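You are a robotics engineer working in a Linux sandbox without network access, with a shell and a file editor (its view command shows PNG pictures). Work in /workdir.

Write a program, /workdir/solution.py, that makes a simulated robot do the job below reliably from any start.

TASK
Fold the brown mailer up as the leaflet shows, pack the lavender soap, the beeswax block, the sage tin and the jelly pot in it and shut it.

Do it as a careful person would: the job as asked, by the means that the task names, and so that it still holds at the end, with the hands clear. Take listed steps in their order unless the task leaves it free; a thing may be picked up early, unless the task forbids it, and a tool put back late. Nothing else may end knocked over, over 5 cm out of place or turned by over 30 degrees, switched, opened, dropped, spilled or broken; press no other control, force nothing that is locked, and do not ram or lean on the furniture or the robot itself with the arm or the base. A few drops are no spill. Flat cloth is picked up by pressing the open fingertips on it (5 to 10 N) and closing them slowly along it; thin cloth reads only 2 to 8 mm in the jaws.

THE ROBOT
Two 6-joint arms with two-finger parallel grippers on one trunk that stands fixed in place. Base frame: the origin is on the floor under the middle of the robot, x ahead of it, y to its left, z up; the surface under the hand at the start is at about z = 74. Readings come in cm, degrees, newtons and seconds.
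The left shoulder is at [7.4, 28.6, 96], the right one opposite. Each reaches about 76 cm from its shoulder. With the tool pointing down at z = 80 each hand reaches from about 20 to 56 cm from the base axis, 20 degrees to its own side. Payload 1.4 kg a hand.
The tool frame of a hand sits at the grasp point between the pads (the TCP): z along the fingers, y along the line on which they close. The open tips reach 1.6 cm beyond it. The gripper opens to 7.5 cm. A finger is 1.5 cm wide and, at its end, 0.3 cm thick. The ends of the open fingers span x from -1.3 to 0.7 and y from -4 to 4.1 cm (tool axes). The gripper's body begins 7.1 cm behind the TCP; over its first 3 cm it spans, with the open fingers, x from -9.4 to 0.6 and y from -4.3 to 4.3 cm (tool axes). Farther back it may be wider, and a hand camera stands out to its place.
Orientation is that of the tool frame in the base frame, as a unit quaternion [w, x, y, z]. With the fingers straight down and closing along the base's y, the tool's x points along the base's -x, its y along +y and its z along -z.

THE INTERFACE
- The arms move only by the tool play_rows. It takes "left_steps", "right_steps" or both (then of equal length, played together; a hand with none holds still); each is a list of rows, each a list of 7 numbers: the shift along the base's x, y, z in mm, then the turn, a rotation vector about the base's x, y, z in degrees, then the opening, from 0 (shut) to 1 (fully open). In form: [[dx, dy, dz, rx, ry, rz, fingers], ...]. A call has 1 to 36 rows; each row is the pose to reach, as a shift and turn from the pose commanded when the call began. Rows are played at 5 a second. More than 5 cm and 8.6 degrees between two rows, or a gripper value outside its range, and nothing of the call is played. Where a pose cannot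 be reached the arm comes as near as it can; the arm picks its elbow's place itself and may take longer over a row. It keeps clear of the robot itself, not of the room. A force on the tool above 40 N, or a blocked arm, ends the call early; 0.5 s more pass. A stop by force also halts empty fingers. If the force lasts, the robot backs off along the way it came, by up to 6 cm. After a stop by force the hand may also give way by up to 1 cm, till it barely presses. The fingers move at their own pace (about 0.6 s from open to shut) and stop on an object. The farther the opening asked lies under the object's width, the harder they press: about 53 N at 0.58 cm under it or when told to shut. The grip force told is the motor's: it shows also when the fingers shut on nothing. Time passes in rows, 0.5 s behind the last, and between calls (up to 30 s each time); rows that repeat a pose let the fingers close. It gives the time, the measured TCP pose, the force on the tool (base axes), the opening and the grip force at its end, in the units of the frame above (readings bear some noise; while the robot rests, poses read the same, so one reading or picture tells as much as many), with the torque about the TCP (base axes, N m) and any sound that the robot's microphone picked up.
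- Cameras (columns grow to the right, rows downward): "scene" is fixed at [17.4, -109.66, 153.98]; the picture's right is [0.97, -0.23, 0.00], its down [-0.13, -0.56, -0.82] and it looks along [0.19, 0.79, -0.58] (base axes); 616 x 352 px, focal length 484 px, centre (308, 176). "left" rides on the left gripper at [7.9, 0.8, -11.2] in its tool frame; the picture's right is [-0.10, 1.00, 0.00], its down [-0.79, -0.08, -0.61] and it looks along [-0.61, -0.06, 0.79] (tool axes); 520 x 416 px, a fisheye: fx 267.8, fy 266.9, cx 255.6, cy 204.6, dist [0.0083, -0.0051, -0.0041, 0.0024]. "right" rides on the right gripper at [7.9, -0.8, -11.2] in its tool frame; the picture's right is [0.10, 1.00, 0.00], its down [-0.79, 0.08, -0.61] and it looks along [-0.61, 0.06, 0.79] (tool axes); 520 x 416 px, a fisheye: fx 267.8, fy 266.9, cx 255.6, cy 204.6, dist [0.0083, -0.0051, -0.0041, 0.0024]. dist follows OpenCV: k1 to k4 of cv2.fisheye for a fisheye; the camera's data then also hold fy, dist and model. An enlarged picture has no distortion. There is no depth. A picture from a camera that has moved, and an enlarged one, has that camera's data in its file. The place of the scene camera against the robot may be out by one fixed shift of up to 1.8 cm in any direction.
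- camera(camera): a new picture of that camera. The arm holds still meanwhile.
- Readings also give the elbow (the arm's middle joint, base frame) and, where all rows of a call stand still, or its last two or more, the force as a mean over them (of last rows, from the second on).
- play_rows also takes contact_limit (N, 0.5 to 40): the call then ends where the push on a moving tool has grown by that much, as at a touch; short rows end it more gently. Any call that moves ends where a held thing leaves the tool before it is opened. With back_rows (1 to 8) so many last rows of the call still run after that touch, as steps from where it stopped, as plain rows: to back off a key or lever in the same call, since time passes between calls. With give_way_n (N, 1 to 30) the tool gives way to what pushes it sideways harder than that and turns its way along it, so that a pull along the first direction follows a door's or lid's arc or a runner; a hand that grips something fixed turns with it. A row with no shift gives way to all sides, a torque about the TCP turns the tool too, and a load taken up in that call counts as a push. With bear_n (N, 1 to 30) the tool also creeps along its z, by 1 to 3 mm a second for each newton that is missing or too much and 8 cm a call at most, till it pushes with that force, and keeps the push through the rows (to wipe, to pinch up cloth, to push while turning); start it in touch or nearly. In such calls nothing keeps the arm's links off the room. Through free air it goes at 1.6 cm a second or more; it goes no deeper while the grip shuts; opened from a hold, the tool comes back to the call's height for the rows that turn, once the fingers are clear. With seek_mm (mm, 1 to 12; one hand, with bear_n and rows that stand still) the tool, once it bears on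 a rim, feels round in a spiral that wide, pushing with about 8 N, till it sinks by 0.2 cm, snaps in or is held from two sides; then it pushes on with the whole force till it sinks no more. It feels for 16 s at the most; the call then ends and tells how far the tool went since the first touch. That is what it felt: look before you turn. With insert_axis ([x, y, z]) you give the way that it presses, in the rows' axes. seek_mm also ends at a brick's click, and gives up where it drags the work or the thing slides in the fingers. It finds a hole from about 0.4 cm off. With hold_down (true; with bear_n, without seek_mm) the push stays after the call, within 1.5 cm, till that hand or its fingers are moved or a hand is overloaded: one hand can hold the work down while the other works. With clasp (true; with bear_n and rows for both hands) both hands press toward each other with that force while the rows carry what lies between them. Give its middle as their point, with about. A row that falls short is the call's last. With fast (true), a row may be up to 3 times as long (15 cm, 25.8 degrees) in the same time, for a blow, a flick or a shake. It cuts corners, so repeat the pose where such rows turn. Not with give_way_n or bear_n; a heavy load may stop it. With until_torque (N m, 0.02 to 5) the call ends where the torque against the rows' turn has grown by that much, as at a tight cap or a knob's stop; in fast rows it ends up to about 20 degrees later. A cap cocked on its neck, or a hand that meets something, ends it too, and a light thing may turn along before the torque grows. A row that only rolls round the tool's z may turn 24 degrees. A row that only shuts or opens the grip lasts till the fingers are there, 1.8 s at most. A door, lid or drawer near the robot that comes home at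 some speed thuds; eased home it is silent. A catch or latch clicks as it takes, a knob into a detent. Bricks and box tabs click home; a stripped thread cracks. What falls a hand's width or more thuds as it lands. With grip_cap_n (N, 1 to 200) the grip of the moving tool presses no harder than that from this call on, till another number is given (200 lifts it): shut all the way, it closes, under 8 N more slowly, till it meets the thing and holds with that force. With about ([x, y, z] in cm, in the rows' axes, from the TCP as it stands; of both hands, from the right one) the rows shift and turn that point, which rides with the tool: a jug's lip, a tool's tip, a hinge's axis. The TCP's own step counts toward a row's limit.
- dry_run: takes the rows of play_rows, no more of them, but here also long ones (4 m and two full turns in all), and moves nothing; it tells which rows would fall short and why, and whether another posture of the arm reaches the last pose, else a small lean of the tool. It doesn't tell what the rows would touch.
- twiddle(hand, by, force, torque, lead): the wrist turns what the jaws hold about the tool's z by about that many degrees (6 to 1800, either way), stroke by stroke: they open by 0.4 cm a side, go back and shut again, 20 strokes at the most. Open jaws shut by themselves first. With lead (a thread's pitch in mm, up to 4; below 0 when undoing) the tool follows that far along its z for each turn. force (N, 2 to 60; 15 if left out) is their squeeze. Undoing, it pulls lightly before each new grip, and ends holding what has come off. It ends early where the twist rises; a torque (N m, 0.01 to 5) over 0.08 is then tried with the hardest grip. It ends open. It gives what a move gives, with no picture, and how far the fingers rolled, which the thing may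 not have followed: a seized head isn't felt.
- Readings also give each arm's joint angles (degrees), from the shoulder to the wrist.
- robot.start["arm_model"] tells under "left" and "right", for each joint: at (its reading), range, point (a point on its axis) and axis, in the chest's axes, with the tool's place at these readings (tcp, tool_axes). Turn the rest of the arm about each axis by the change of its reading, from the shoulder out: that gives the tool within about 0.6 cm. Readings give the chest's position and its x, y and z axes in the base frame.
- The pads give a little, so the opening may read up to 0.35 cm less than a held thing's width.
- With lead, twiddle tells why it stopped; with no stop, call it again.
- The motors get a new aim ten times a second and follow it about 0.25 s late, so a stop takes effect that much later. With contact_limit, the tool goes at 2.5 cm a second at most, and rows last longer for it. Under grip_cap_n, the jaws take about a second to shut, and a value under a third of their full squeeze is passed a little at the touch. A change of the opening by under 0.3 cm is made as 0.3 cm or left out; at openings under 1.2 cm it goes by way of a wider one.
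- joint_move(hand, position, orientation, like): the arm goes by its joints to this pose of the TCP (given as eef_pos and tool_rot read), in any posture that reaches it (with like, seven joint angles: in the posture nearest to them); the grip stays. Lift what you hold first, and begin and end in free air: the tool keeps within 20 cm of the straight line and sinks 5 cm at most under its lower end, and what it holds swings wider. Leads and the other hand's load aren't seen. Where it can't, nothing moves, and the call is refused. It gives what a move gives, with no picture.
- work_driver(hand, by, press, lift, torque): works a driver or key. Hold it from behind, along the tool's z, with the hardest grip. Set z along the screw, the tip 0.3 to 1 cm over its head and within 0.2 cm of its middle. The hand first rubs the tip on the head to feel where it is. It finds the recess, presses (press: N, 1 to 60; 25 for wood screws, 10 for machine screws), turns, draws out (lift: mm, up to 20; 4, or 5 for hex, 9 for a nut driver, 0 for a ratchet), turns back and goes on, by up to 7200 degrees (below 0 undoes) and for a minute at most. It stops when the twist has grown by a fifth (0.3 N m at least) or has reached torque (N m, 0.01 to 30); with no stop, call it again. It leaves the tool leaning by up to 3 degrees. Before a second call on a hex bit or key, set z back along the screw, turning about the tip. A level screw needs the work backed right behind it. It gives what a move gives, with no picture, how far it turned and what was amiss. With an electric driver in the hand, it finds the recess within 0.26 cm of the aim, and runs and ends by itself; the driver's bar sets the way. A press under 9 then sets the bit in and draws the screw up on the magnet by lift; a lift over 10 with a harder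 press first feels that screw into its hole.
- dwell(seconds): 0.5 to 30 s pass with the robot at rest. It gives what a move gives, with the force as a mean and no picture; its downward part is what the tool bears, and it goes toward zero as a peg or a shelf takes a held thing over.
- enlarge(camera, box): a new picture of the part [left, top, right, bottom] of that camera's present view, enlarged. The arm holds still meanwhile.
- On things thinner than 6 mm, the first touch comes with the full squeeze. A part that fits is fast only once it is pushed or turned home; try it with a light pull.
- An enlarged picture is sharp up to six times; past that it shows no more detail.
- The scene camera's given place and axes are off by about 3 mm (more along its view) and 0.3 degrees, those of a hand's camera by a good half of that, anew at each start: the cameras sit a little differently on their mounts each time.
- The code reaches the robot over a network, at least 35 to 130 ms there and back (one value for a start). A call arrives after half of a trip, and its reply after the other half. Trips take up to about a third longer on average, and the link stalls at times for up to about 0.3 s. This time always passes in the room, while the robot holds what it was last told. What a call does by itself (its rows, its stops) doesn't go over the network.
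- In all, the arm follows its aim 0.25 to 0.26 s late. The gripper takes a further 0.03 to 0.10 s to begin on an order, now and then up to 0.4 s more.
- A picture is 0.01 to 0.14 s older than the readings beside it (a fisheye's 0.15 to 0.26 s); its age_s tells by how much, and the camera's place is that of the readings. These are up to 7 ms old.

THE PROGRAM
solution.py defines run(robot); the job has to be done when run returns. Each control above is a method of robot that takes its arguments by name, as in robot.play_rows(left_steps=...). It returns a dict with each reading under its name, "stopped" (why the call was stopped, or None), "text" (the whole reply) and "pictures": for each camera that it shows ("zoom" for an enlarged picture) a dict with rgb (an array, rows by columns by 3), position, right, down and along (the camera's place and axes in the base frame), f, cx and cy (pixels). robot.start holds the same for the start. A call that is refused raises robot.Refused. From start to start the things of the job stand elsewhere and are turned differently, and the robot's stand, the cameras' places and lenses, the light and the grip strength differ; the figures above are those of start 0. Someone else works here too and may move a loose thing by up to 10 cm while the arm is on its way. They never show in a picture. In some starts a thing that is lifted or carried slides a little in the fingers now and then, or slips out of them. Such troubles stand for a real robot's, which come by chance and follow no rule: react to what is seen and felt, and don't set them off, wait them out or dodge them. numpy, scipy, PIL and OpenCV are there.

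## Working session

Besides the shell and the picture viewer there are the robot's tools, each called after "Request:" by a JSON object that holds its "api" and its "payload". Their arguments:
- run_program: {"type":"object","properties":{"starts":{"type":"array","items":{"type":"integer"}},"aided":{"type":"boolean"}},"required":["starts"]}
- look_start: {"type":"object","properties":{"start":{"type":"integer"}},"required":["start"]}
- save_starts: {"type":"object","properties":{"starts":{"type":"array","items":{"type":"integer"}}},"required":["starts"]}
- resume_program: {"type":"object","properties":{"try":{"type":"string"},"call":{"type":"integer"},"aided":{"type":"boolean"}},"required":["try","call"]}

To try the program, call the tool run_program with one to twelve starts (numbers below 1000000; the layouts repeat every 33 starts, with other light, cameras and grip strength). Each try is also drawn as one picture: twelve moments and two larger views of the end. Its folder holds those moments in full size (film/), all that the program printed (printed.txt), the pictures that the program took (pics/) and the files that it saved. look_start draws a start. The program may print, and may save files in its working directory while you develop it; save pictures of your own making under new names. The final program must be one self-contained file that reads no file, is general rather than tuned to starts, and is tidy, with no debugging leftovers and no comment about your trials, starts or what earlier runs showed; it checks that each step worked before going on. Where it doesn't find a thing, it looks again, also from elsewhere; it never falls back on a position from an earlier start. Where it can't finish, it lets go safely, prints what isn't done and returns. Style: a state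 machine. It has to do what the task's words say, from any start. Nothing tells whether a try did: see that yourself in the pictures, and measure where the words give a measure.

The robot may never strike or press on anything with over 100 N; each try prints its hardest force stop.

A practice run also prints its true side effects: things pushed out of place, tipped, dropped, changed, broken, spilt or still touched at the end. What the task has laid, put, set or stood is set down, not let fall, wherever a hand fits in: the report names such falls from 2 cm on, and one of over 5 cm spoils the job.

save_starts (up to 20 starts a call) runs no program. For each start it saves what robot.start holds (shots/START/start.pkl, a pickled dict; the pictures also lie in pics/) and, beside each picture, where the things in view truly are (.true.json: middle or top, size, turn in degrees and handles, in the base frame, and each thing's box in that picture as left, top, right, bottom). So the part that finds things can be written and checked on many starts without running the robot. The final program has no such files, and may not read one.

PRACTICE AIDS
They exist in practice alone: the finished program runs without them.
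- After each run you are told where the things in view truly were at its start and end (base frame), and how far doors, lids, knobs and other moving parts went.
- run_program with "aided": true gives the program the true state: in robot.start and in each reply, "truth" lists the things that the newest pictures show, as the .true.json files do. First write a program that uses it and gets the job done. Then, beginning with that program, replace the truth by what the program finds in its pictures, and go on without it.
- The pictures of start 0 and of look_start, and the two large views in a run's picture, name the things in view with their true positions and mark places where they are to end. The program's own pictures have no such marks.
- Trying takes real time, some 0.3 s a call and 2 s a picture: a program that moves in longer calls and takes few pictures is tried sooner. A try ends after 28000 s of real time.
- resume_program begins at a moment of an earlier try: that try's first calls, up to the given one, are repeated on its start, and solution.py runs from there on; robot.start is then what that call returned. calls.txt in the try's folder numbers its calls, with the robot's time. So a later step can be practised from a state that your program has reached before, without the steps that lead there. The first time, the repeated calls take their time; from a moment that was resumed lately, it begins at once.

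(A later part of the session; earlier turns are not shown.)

```bash
cd /workdir; ls dev dev/src runs | head -150
```

```text
dev:
build.py
cal.pkl
chk.py
k1.py
k2.py
k3.py
k4.py
k5.py
kin.py
last.sh
lib.py
m.png
mont.py
ov.py
pics.sh
rect.png
sl.py
src
t1.py
t10.py
t11.py
t12.py
t13.py
t14.py
t15.py
t2.py
t3.py
t4.py
t5.py
t6.py
t7.py
t8.py
t9.py
tl.py
tq.py
tq2.py
tr.py
tx.py
txt.py
x_base.py
x_cal.py
x_e1.py
x_e10.py
x_e11.py
x_e12.py
x_e13.py
x_e14.py
x_e15.py
x_e16.py
x_e17.py
x_e18.py
x_e19.py
x_e2.py
x_e20.py
x_e21.py
x_e22.py
x_e23.py
x_e24.py
x_e25.py
x_e3.py
x_e4.py
x_e5.py
x_e6.py
x_e7.py
x_e8.py
x_e9.py
x_h.py

dev/src:
a_geom.py
b_kin.py
c_fit.py
d_world.py
e_body.py
f_plan.py

runs:
003_start0
004_start0
005_start0
006_start0
007_start0
008_start2
009_start7
009_start8
010_start2
011_start2
012_start2
013_start2
014_start2
015_start2
016_start2
017_start2
018_start15
019_start15
020_start15
021_start15
022_start15
023_start17
024_start17
025_start15
026_start15
027_start15
028_start15
029_start15
030_start15
031_start15
032_start15
033_start15
034_start15
035_start15
036_start15
037_start15
038_start15
039_start15
040_start15
041_start15
042_start15
043_start15
044_start15
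045_start15
046_start15
047_start15
048_start15
049_start15
050_start15
```

```bash
cd /workdir/dev; cat x_base.py x_h.py
```

```text
import json, pickle
class Log:
    """dev wrapper: records every call"""
    def __init__(s, robot):
        s.r = robot; s.start = robot.start; s.Refused = robot.Refused; s.log = []; s.last = robot.start
        s.f = open('log.pkl', 'wb'); s.n = 0; s.add('start', {}, robot.start)
    def add(s, name, kw, r):
        pickle.dump(dict(n=s.n, name=name, kw=kw, r={k: v for k, v in r.items() if k != 'pictures'}), s.f); s.f.flush()
    def __getattr__(s, name):
        def call(**kw):
            r = getattr(s.r, name)(**kw); s.n += 1; s.add(name, kw, r); s.last = r
            return r
        return call

np.set_printoptions(precision=1, suppress=True, linewidth=200)
TN = {'front wall': 'front', 'back wall': 'back', 'lid': 'lid', 'tuck flap': 'tuck'}
for _s, _n in (('L', 'left'), ('R', 'right')):
    TN.update({_n + ' outer wall': 'outer' + _s, _n + ' wall top': 'top' + _s, _n + ' inner wall': 'inner' + _s, _n + ' front ear': 'frontear' + _s, _n + ' back ear': 'backear' + _s, _n + ' lid wing': 'wing' + _s})
def truth_of(r):
    T = {t['name']: t for t in r.get('truth', [])}
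    return T.get('brown mailer'), {TN[n[13:]]: t['now'] for n, t in T.items() if n[13:] in TN}
def tell(b, tag, *sides):
    m, a = truth_of(b.robot.last)
    s = ' '.join('%s %s>%s F%s w%.1f' % (h[0], apply(inverse(b.belief.box) @ b.tool(h), [0, 0, TIP]), apply(inverse(b.belief.box) @ b.aimed(h), [0, 0, TIP]), np.round(b.arms[h].force), b.arms[h].width) for h in sides)
    snd = [l for l in b.robot.last['text'].split('\n') if 'sound' in l or 'heard' in l]
    say('#%d' % b.robot.n, tag, s, '|', m and '%s %d %d' % (m['centre'], m['yaw'] + 90, m['tilt']), {k: round(v, 1) if abs(v) < 10 else round(v) for k, v in a.items() if abs(v) > 2}, b.robot.last['stopped'] or '', *snd)
def zoom(b, point=None, size=45):
    c = b.scene
    p = (b.belief.box[:3, 3] + [0, 0, 4] if point is None else apply(b.belief.box, point)) - c['position']; z = p @ c['along']
    u = c['cx'] + c['f'] * (p @ c['right']) / z; v = c['cy'] + c['f'] * (p @ c['down']) / z; w = max(52, c['f'] * size / z / 2)
    return b.robot.enlarge(camera='scene', box=[int(max(0, u - w)), int(max(0, v - w * .57)), int(min(616, u + w)), int(min(352, v + w * .57))])
def dev_start(robot):
    b = Body(Log(robot)); b.scene = {k: v for k, v in robot.start['pictures']['scene'].items() if k != 'rgb'}; m, _ = truth_of(robot.start)
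    b.belief.box = flat_pose(m['centre'][0], m['centre'][1], m['yaw'] + 90)
    for i, s in ((36, .5), (37, .5), (41, .01)): b.belief.reset(i, s)
    return b
def dump_obj(o):
    if isinstance(o, (Belief, Chain, Arm)) or type(o).__name__ in ('Goods', 'Item'): return ('OBJ', type(o).__name__, {k: dump_obj(v) for k, v in o.__dict__.items()})
    if isinstance(o, dict): return {k: dump_obj(v) for k, v in o.items()}
    return o
def load_obj(o):
    if isinstance(o, tuple) and len(o) == 3 and isinstance(o[0], str) and o[0] == 'OBJ':
        r = object.__new__(globals()[o[1]]); r.__dict__.update({k: load_obj(v) for k, v in o[2].items()}); return r
    if isinstance(o, dict): return {k: load_obj(v) for k, v in o.items()}
    return o
def save_state(b, tag):
    d = {k: dump_obj(v) for k, v in b.__dict__.items() if k not in ('robot', 'reply', 'shots')}
    pickle.dump((d, b.robot.n, {k: v for k, v in b.robot.last.items() if k != 'pictures'}), open('state_%s.pkl' % tag, 'wb'))
    say('STATE', tag, 'at call', b.robot.n)
def resume(robot, cls=None):
    import base64, zlib
    d, n, last = pickle.loads(zlib.decompress(base64.b64decode(STATE)))
    b = object.__new__(cls or Body); b.__dict__.update({k: load_obj(v) for k, v in d.items()}); b.robot = Log(robot); b.robot.n = n; b.robot.last = last; b.reply = last; b.shots = {}
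    return b
def say(*a):
    with open('say.txt', 'a') as f: print(*a, file=f)

def dev_look(self, side):
    shot = self.shoot(side); prior = self.belief
    self.belief, share = observe(prior, shot)
    m, a = truth_of(self.robot.last); B = self.belief
    pickle.dump((dump_obj(prior), {k: v for k, v in shot.items() if k != 'view'}, {k: v for k, v in self.robot.last['pictures'][side].items()}, m, a), open('look_%d.pkl' % self.robot.n, 'wb'))
    say('   #%d look %s %s' % (self.robot.n, side[0], share and round(share, 2)), B.box[:2, 3], '%.1f' % yaw_of(B.box), ' '.join('%s %.0f~%.0f(%s)' % (k, v, B.doubts[k], '%.0f' % a[k] if k in a else '?') for k, v in B.angles.items() if prior.doubts[k] > 2.6))
    return share
Body.look = dev_look
def pad(tip, along, back, push, width):
    "the trailing finger's inner pad ends at tip"
    T = hand(tip, along, back)
    return T @ pose(p=[0, np.sign(T[:3, 1] @ push) * width / 2, 0])
def dirn(u, v):
    "finger direction leaning by u degrees toward +u and v toward +v"
    return unit([np.tan(np.radians(u)), np.tan(np.radians(v)), -1])
def go(b, paths, **kw):
    return b.move({h: [w.carried(b.belief.box) for w in ways(p)] for h, p in paths.items()}, **kw)
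def sync(b, spread=3):
    m, a = truth_of(b.robot.last)
    for k, v in a.items(): b.belief.expect(k, v, spread if abs(v) > 1 else .2)
def up(T, z): return pose(p=z * Z) @ T
def here(b, side): return inverse(b.belief.box) @ b.tool(side)
def press(b, side, T, force=18, height=CARD):
    go(b, {side: Way(up(T, -.3), None, -4 * Z)}, speed=.7); m = b.felt(side, TABLE + height)
    go(b, {side: Way(here(b, side), None, -force * Z)}); say('press miss %.2f' % m)
def let_go(b, side, z=3):
    T = here(b, side); go(b, {side: [T, up(T, z)]}, speed=1.2)
def tip_of(b, side): return apply(here(b, side), TIP * Z)
def flick(b, w, name, e, hd, back, F=4., fw=10, top=45):
    "friction lift"
    p = heading(hd); e = np.array([*e, .05])
    L = lambda tip: pad(tip, unit(-Z + np.tan(np.radians(fw)) * p), heading(back), p, 3)
    trav(b, w, Way(L(e - .9 * p + 1.5 * Z), 3)); b.settle([w]); b.belief.nudged(.2, .7); b.look(w)
    go(b, {w: [L(e - .9 * p - .5 * Z)]}, speed=.5); go(b, {w: Way(L(e - .9 * p), 3, -6 * Z)}, leading=0); m = b.felt(w, TABLE)
    for f in (4, 2.5, 1, -.5, -2):
        go(b, {w: Way(L(e), 3, F * p - f * Z)}, speed=.5, leading=0); d = (here(b, w)[:3, 3] - L(e)[:3, 3]) @ p; tell(b, 'slide %.1f d=%.2f' % (f, d), w)
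        if d > 0: break
    def arc(psi, f):
        T = panel_poses({name: psi})[name]
        return Way(L(apply(T, e)), 3, f * T[:3, :3] @ p + 4 * Z)
    go(b, {w: [arc(8, F), arc(25, F), arc(top, F)]}, speed=.8, ramp=4, leading=0); tell(b, 'lifted', w)
    T = here(b, w); go(b, {w: [T, pose(p=-4 * p) @ T]}, speed=1.2); tell(b, 'off', w)
def units(phi): return min(phi, 14) + .37 * max(phi - 14, 0)
def wall_way(e, phi, r, v, along, back, k=.03, off=.4):
    "e=+1 back wall, -1 front wall"
    a = np.radians(phi); out = np.array([e * np.cos(a), 0, np.sin(a)]); n = np.array([-e * np.sin(a), 0, np.cos(a)])
    return Way(hand(np.array([6.15 * e, v, .14]) + r * out - off * n, along, back), 0, k * 19 * units(phi) / r * n)
def spatula(s, e, lean=62, yaw=22, width=4):
    a = np.cos(np.radians(yaw)) * leaning(-90 * s, lean) + np.sin(np.radians(yaw)) * e * X
    return lambda tip: pad(tip, a, -e * X, Z, width)
def wall_pt(e, phi, r, v, off=.14):
    a = np.radians(phi); out = np.array([e * np.cos(a), 0, np.sin(a)]); n = np.array([-e * np.sin(a), 0, np.cos(a)])
    return np.array([6.15 * e, v, .14]) + r * out - off * n, 19 * (units(phi) + 3) / r * n
def insist(b, w, T, f, extra, k, tag='', rounds=3, speed=.7, grip=None):
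    "go to T pushing with k*f + extra; raise k until the tip is there along f"
    n = unit(f)
    for i in range(rounds):
        go(b, {w: Way(T, grip, k * f + extra)}, speed=speed)
        lag = apply(T, TIP * Z) - tip_of(b, w); d = lag @ n
        if abs(d) < .35 or (d < 0 and i): break
        k = np.clip(k + 2.2 * d / np.linalg.norm(f), 0, 22 / np.linalg.norm(f))
        if d < 0: break
    tell(b, '%s k=%.3f F=%.1f lag=%.1f n=%d' % (tag, k, k * np.linalg.norm(f), d, i), w)
    return k
def hold_at(b, o, u, v, s, force=28, look=False, du=10, dv=25, grip=0, cam=-120):
    H = hand([u, v, CARD + .25], dirn(du, dv * s), heading(cam * s))
    go(b, {o: Way(up(H, 3), grip)}); b.settle([o], .3)
    if look: b.look(o)
    press(b, o, H, force); tell(b, 'hold', o)
def truth_box(b):
    m, a = truth_of(b.robot.last)
    b.belief.box = flat_pose(m['centre'][0], m['centre'][1], m['yaw'] + 90)
    for i, s in ((36, .15), (37, .15), (41, .008)): b.belief.reset(i, s)
    sync(b, 1.5)
def rest_of(most): return .63 * max(most - 14, 0)
def strain(phi, most): return phi - rest_of(max(phi, most))
def wall_at(e, phi, r, v, off):
    a = np.radians(phi); out = np.array([e * np.cos(a), 0, np.sin(a)]); n = np.array([-e * np.sin(a), 0, np.cos(a)])
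    return np.array([6.15 * e, v, .14]) + r * out - off * n, n
def shove(b, w, o, wws, share=.6, speed=.8):
    "worker along ways; the holder leans against the level part of the push"
    H = inverse(b.belief.box) @ b.aimed(o); fz = b.arms[o].push[2]
    go(b, {w: wws, o: [Way(H, None, [-share * x.push[0], -share * x.push[1], fz]) for x in wws]}, speed=speed)
def on_panel(b, name, p, angles=None):
    T = panel_poses(angles or b.belief.angles)[name]; return apply(T, [*p, CARD / 2]), T[:3, :3]
def pinch(b, w, width=0): go(b, {w: Way(inverse(b.belief.box) @ b.aimed(w), width)}, hold=3)
def trav(b, side, way):
    import time; t = time.time(); ok = b.travel(side, ways(way)[0].carried(b.belief.box), np.zeros((0, 3)))
    if not ok or time.time() - t > 8: say('travel', side, ok, '%.1fs' % (time.time() - t), b.reply['text'][:200] if not ok else '')
def hold_at(b, o, u, v, s, force=28, look=False, du=10, dv=25, grip=0, cam=-120):
    H = hand([u, v, CARD + .25], dirn(du, dv * s), heading(cam * s))
    trav(b, o, Way(up(H, 3), grip)); b.settle([o], .3)
    if look: b.look(o)
    press(b, o, H, force); tell(b, 'hold', o)
def overfold(b, w, o, s, most, to):
    hold_at(b, o, -1, -14.5 * s, s, 28, du=5, dv=32, cam=-170)
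    F = lambda tip: hand(tip, dirn(0, -58 * s), -X)
    def at(phi, r=11, v=10.5, off=.6):
        p, n = wall_at(1, phi, r, v * s, off); return Way(F(p), 0, 35 * max(0, strain(phi, most)) / strain(max(phi, most), most) / r * n)
    a = rest_of(most) - 14
    trav(b, w, at(a, v=17)); b.settle([w]); b.look(w); go(b, {w: at(a)})
    shove(b, w, o, [at(p) for p in np.linspace(a, to, 8)[1:]]); tell(b, 'pushed', w, o); zoom(b)
    most = to; a = rest_of(most) - 14
    shove(b, w, o, [at(p) for p in np.linspace(to, a, 5)[1:]] + [at(a, v=17)]); let_go(b, o, 4); b.belief.expect('back', a + 10, 9); b.belief.nudged(.5, 2); b.look(w); b.look(o); tell(b, 'relaxed', w)
def ear_way(angles, name, psi, s, e, h=3.3, r=4.3, off=.4, most=0, M=10):
    T = panel_poses({**angles, name: psi})[name]; tip = apply(T, [e * (6.15 + h), s * (9.5 + r), -off])
    return Way(hand(tip, dirn(np.interp(psi, [0, 150], [8, 22]) * (e > 0), -np.interp(psi, [0, 90], [50, 42]) * s), [.36 if e > 0 else 0, s, 0]), 0, M / r * max(0, strain(psi, most)) / max(30, strain(max(psi, most), most)) * T[:3, 2])
def fold_ear(b, w, o, name, s, e, to=150):
    A = b.belief.angles; W = lambda p, **k: ear_way(A, name, p, s, e, **k)
    trav(b, w, W(-12, r=8.5)); b.settle([w]); b.look(w); A = b.belief.angles
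    go(b, {w: W(-12)}, speed=1); tell(b, 'behind', w)
    shove(b, w, o, [W(p) for p in np.linspace(0, to / 2, 5)], speed=1); tell(b, 'half', w)
    shove(b, w, o, [W(p) for p in np.linspace(to / 2, to, 5)[1:]], speed=1); tell(b, 'over', w); zoom(b)
    shove(b, w, o, [W(p, most=to) for p in np.linspace(to, rest_of(to) - 20, 5)[1:]], speed=1)
    go(b, {w: pose(p=[0, 5 * s, 3]) @ here(b, w)}); b.belief.expect(name, rest_of(to), 15); b.belief.nudged(.3, 1); b.look(w); tell(b, 'ear done', w)
def flap_way(side, al, be, lean, w, F, r=4.3, u=-1, off=.15):
    s = 1 if side == 'L' else -1; T = panel_poses({'outer' + side: al, 'top' + side: be / 2, 'inner' + side: be / 2})['inner' + side]
    n = T[:3, 2]; t = -s * T[:3, 1] * np.interp(al + be, [150, 200], [.4, 0])
    return Way(pad(apply(T, [u, s * (16.81 + r), -off]), dirn(3, -lean * s), -X, s * Y, w), w, F * (n + t))
def back_way(phi, s, most, r=8.5, v=7, off=.5, M=35):
    p, n = wall_at(1, phi, r, v * s, off)
    return Way(hand(p, dirn(np.interp(phi, [90, 150], [-18, 0]), -np.interp(phi, [100, 160], [56, 35]) * s), -X), 0, M * max(0, strain(phi, most)) / strain(max(phi, most), most) / r * n)
def wing_way(s, phi, most, r=11, v=10.5, off=.6, M=35):
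    p, n = wall_at(1, phi, r, v * s, off); return Way(hand(p, dirn(0, -58 * s), -X), 0, M * max(0, strain(phi, most)) / strain(max(phi, most), most) / r * n)
def crush_way(e, s, phi, F, r=5.3, v=3.5, off=.35, du=None):
    "closed finger of the hand on side s on the outer face of a wall"
    p, n = wall_at(e, phi, r, v * s, off); du = np.interp(phi, [95, 150], [-22, -5]) * e if du is None else du
    return Way(hand(p, dirn(du, -12 * s), heading(100 * s)), 0, F * unit(n - .5 * Z))
def crush_back(b, w, o, s, most, steps):
    hold_at(b, o, -1, -14.5 * s, s, 28, du=5, dv=32, cam=-170); a = b.belief.angles['back'] - 8
    trav(b, w, wing_way(s, a, most, v=17)); b.settle([w]); b.look(w); go(b, {w: wing_way(s, a, most)})
    shove(b, w, o, [wing_way(s, p, most) for p in np.linspace(a, 148, 8)[1:]]); tell(b, 'pushed', w, o)
    T = here(b, o); go(b, {o: [T, pose(p=[1, -4 * s, 3]) @ T]}, speed=1.2)
    b.belief.expect('back', 140, 5)
    C = lambda p, F: Way(crush_way(1, -s, p, 0).T, 0, -F * Z)
    trav(b, o, Way(up(C(140, 0).T, 2.5), 0)); b.settle([o], .3); tell(b, 'above', o)
    for p, F in steps:
        go(b, {o: C(p, F)}, speed=.7); tell(b, 'crush %d' % F, o)
    zoom(b)
    go(b, {o: [C(155, 8), C(140, 0), up(C(140, 0).T, 3)]}, speed=.8); tell(b, 'back', o, w)
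    hold_at(b, o, -1, -14.5 * s, s, 28, du=5, dv=32, cam=-170)
    shove(b, w, o, [wing_way(s, p, 170) for p in np.linspace(140, 70, 5)[1:]] + [wing_way(s, 70, 170, v=17)]); let_go(b, o, 4)
def wing_way(s, phi, most, r=11, v=10.5, off=.6, M=35):
    p, n = wall_at(1, phi, r, v * s, off); return Way(hand(p, dirn(np.interp(phi, [50, 100], [24, 0]), -58 * s), -X), 0, M * max(0, strain(phi, most)) / strain(max(phi, most), most) / r * n)
def fold_ear(b, w, o, name, s, e, to=146, h=1.7):
    A = b.belief.angles; W = lambda p, **k: ear_way(A, name, p, s, e, **{'h': h, **k})
    trav(b, w, W(-12, r=8.5, h=2.5)); b.settle([w]); b.look(w); A = b.belief.angles
    go(b, {w: W(-12)}, speed=1); tell(b, 'behind', w)
    shove(b, w, o, [W(p) for p in np.linspace(0, 35, 3)], speed=1); tell(b, 'third', w)
    shove(b, w, o, [W(p) for p in np.linspace(35, to / 2, 3)[1:]], speed=1); tell(b, 'half', w)
    shove(b, w, o, [W(p) for p in np.linspace(to / 2, to, 5)[1:]], speed=1); b.robot.dwell(seconds=20); tell(b, 'over', w)
    shove(b, w, o, [W(p, most=to) for p in np.linspace(to, 62, 5)[1:]], speed=1)
    go(b, {w: pose(p=[0, 5 * s, 4]) @ here(b, w)}); b.belief.expect(name, 85, 8); b.belief.nudged(.3, 1); b.look(w); tell(b, 'ear done', w)
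def ear_way(angles, name, psi, s, e, h=1.7, r=4.5, off=.4, most=0, M=10):
    T = panel_poses({**angles, name: psi})[name]; tip = apply(T, [e * (6.15 + h), s * (9.5 + r), -off - np.interp(psi, [0, 30], [.2, 0])])
    k = [0, 30, 60, 90, 120, 146]
    du, dv, roll = [np.interp(psi, k, v) for v in (((28, 28, 25, 8, -14, -20), (50, 50, 50, 52, 50, 46), (15, 15, 18, 22, 22, 15)) if e < 0 else ((-10, -12, 10, 20, 20, 20), (53, 53, 52, 50, 50, 50), (-30, -30, -30, -15, -15, -15)))]
    return Way(hand(tip, dirn(du, -dv * s), s * Y) @ pose(turn(Z, roll * s)), 0, M / r * max(0, strain(psi, most)) / max(30, strain(max(psi, most), most)) * T[:3, 2])
def ear_way(angles, name, psi, s, e, h=1.7, r=4.5, off=.4, most=0, M=10):
    T = panel_poses({**angles, name: psi})[name]; tip = apply(T, [e * (6.15 + h), s * (9.5 + r), -off - np.interp(psi, [0, 30], [.2, 0])])
    k = [0, 30, 60, 90, 120, 146]
    du, dv, roll = [np.interp(psi, k, v) for v in (((28, 28, 26, 12, 10, 10), (46, 46, 50, 50, 50, 50), (0, 0, 0, -5, -28, -30)) if e < 0 else ((-10, -8, 10, 20, 20, 22), (54, 53, 52, 50, 50, 48), (-30, -35, -25, -5, 0, 5)))]
    return Way(hand(tip, dirn(du, -dv * s), s * Y) @ pose(turn(Z, roll * s)), 0, M / r * max(0, strain(psi, most)) / max(30, strain(max(psi, most), most)) * T[:3, 2])
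def flap_way(side, al, be, lean, w, F, r=4.3, u=-.5, off=.15):
    s = 1 if side == 'L' else -1; T = panel_poses({'outer' + side: al, 'top' + side: be / 2, 'inner' + side: be / 2})['inner' + side]
    n = T[:3, 2]; t = -s * T[:3, 1] * np.interp(al + be, [150, 200], [.4, 0])
    return Way(pad(apply(T, [u, s * (16.81 + r), -off]), dirn(28, -lean * s), -X, s * Y, w), w, F * (n + t))
```

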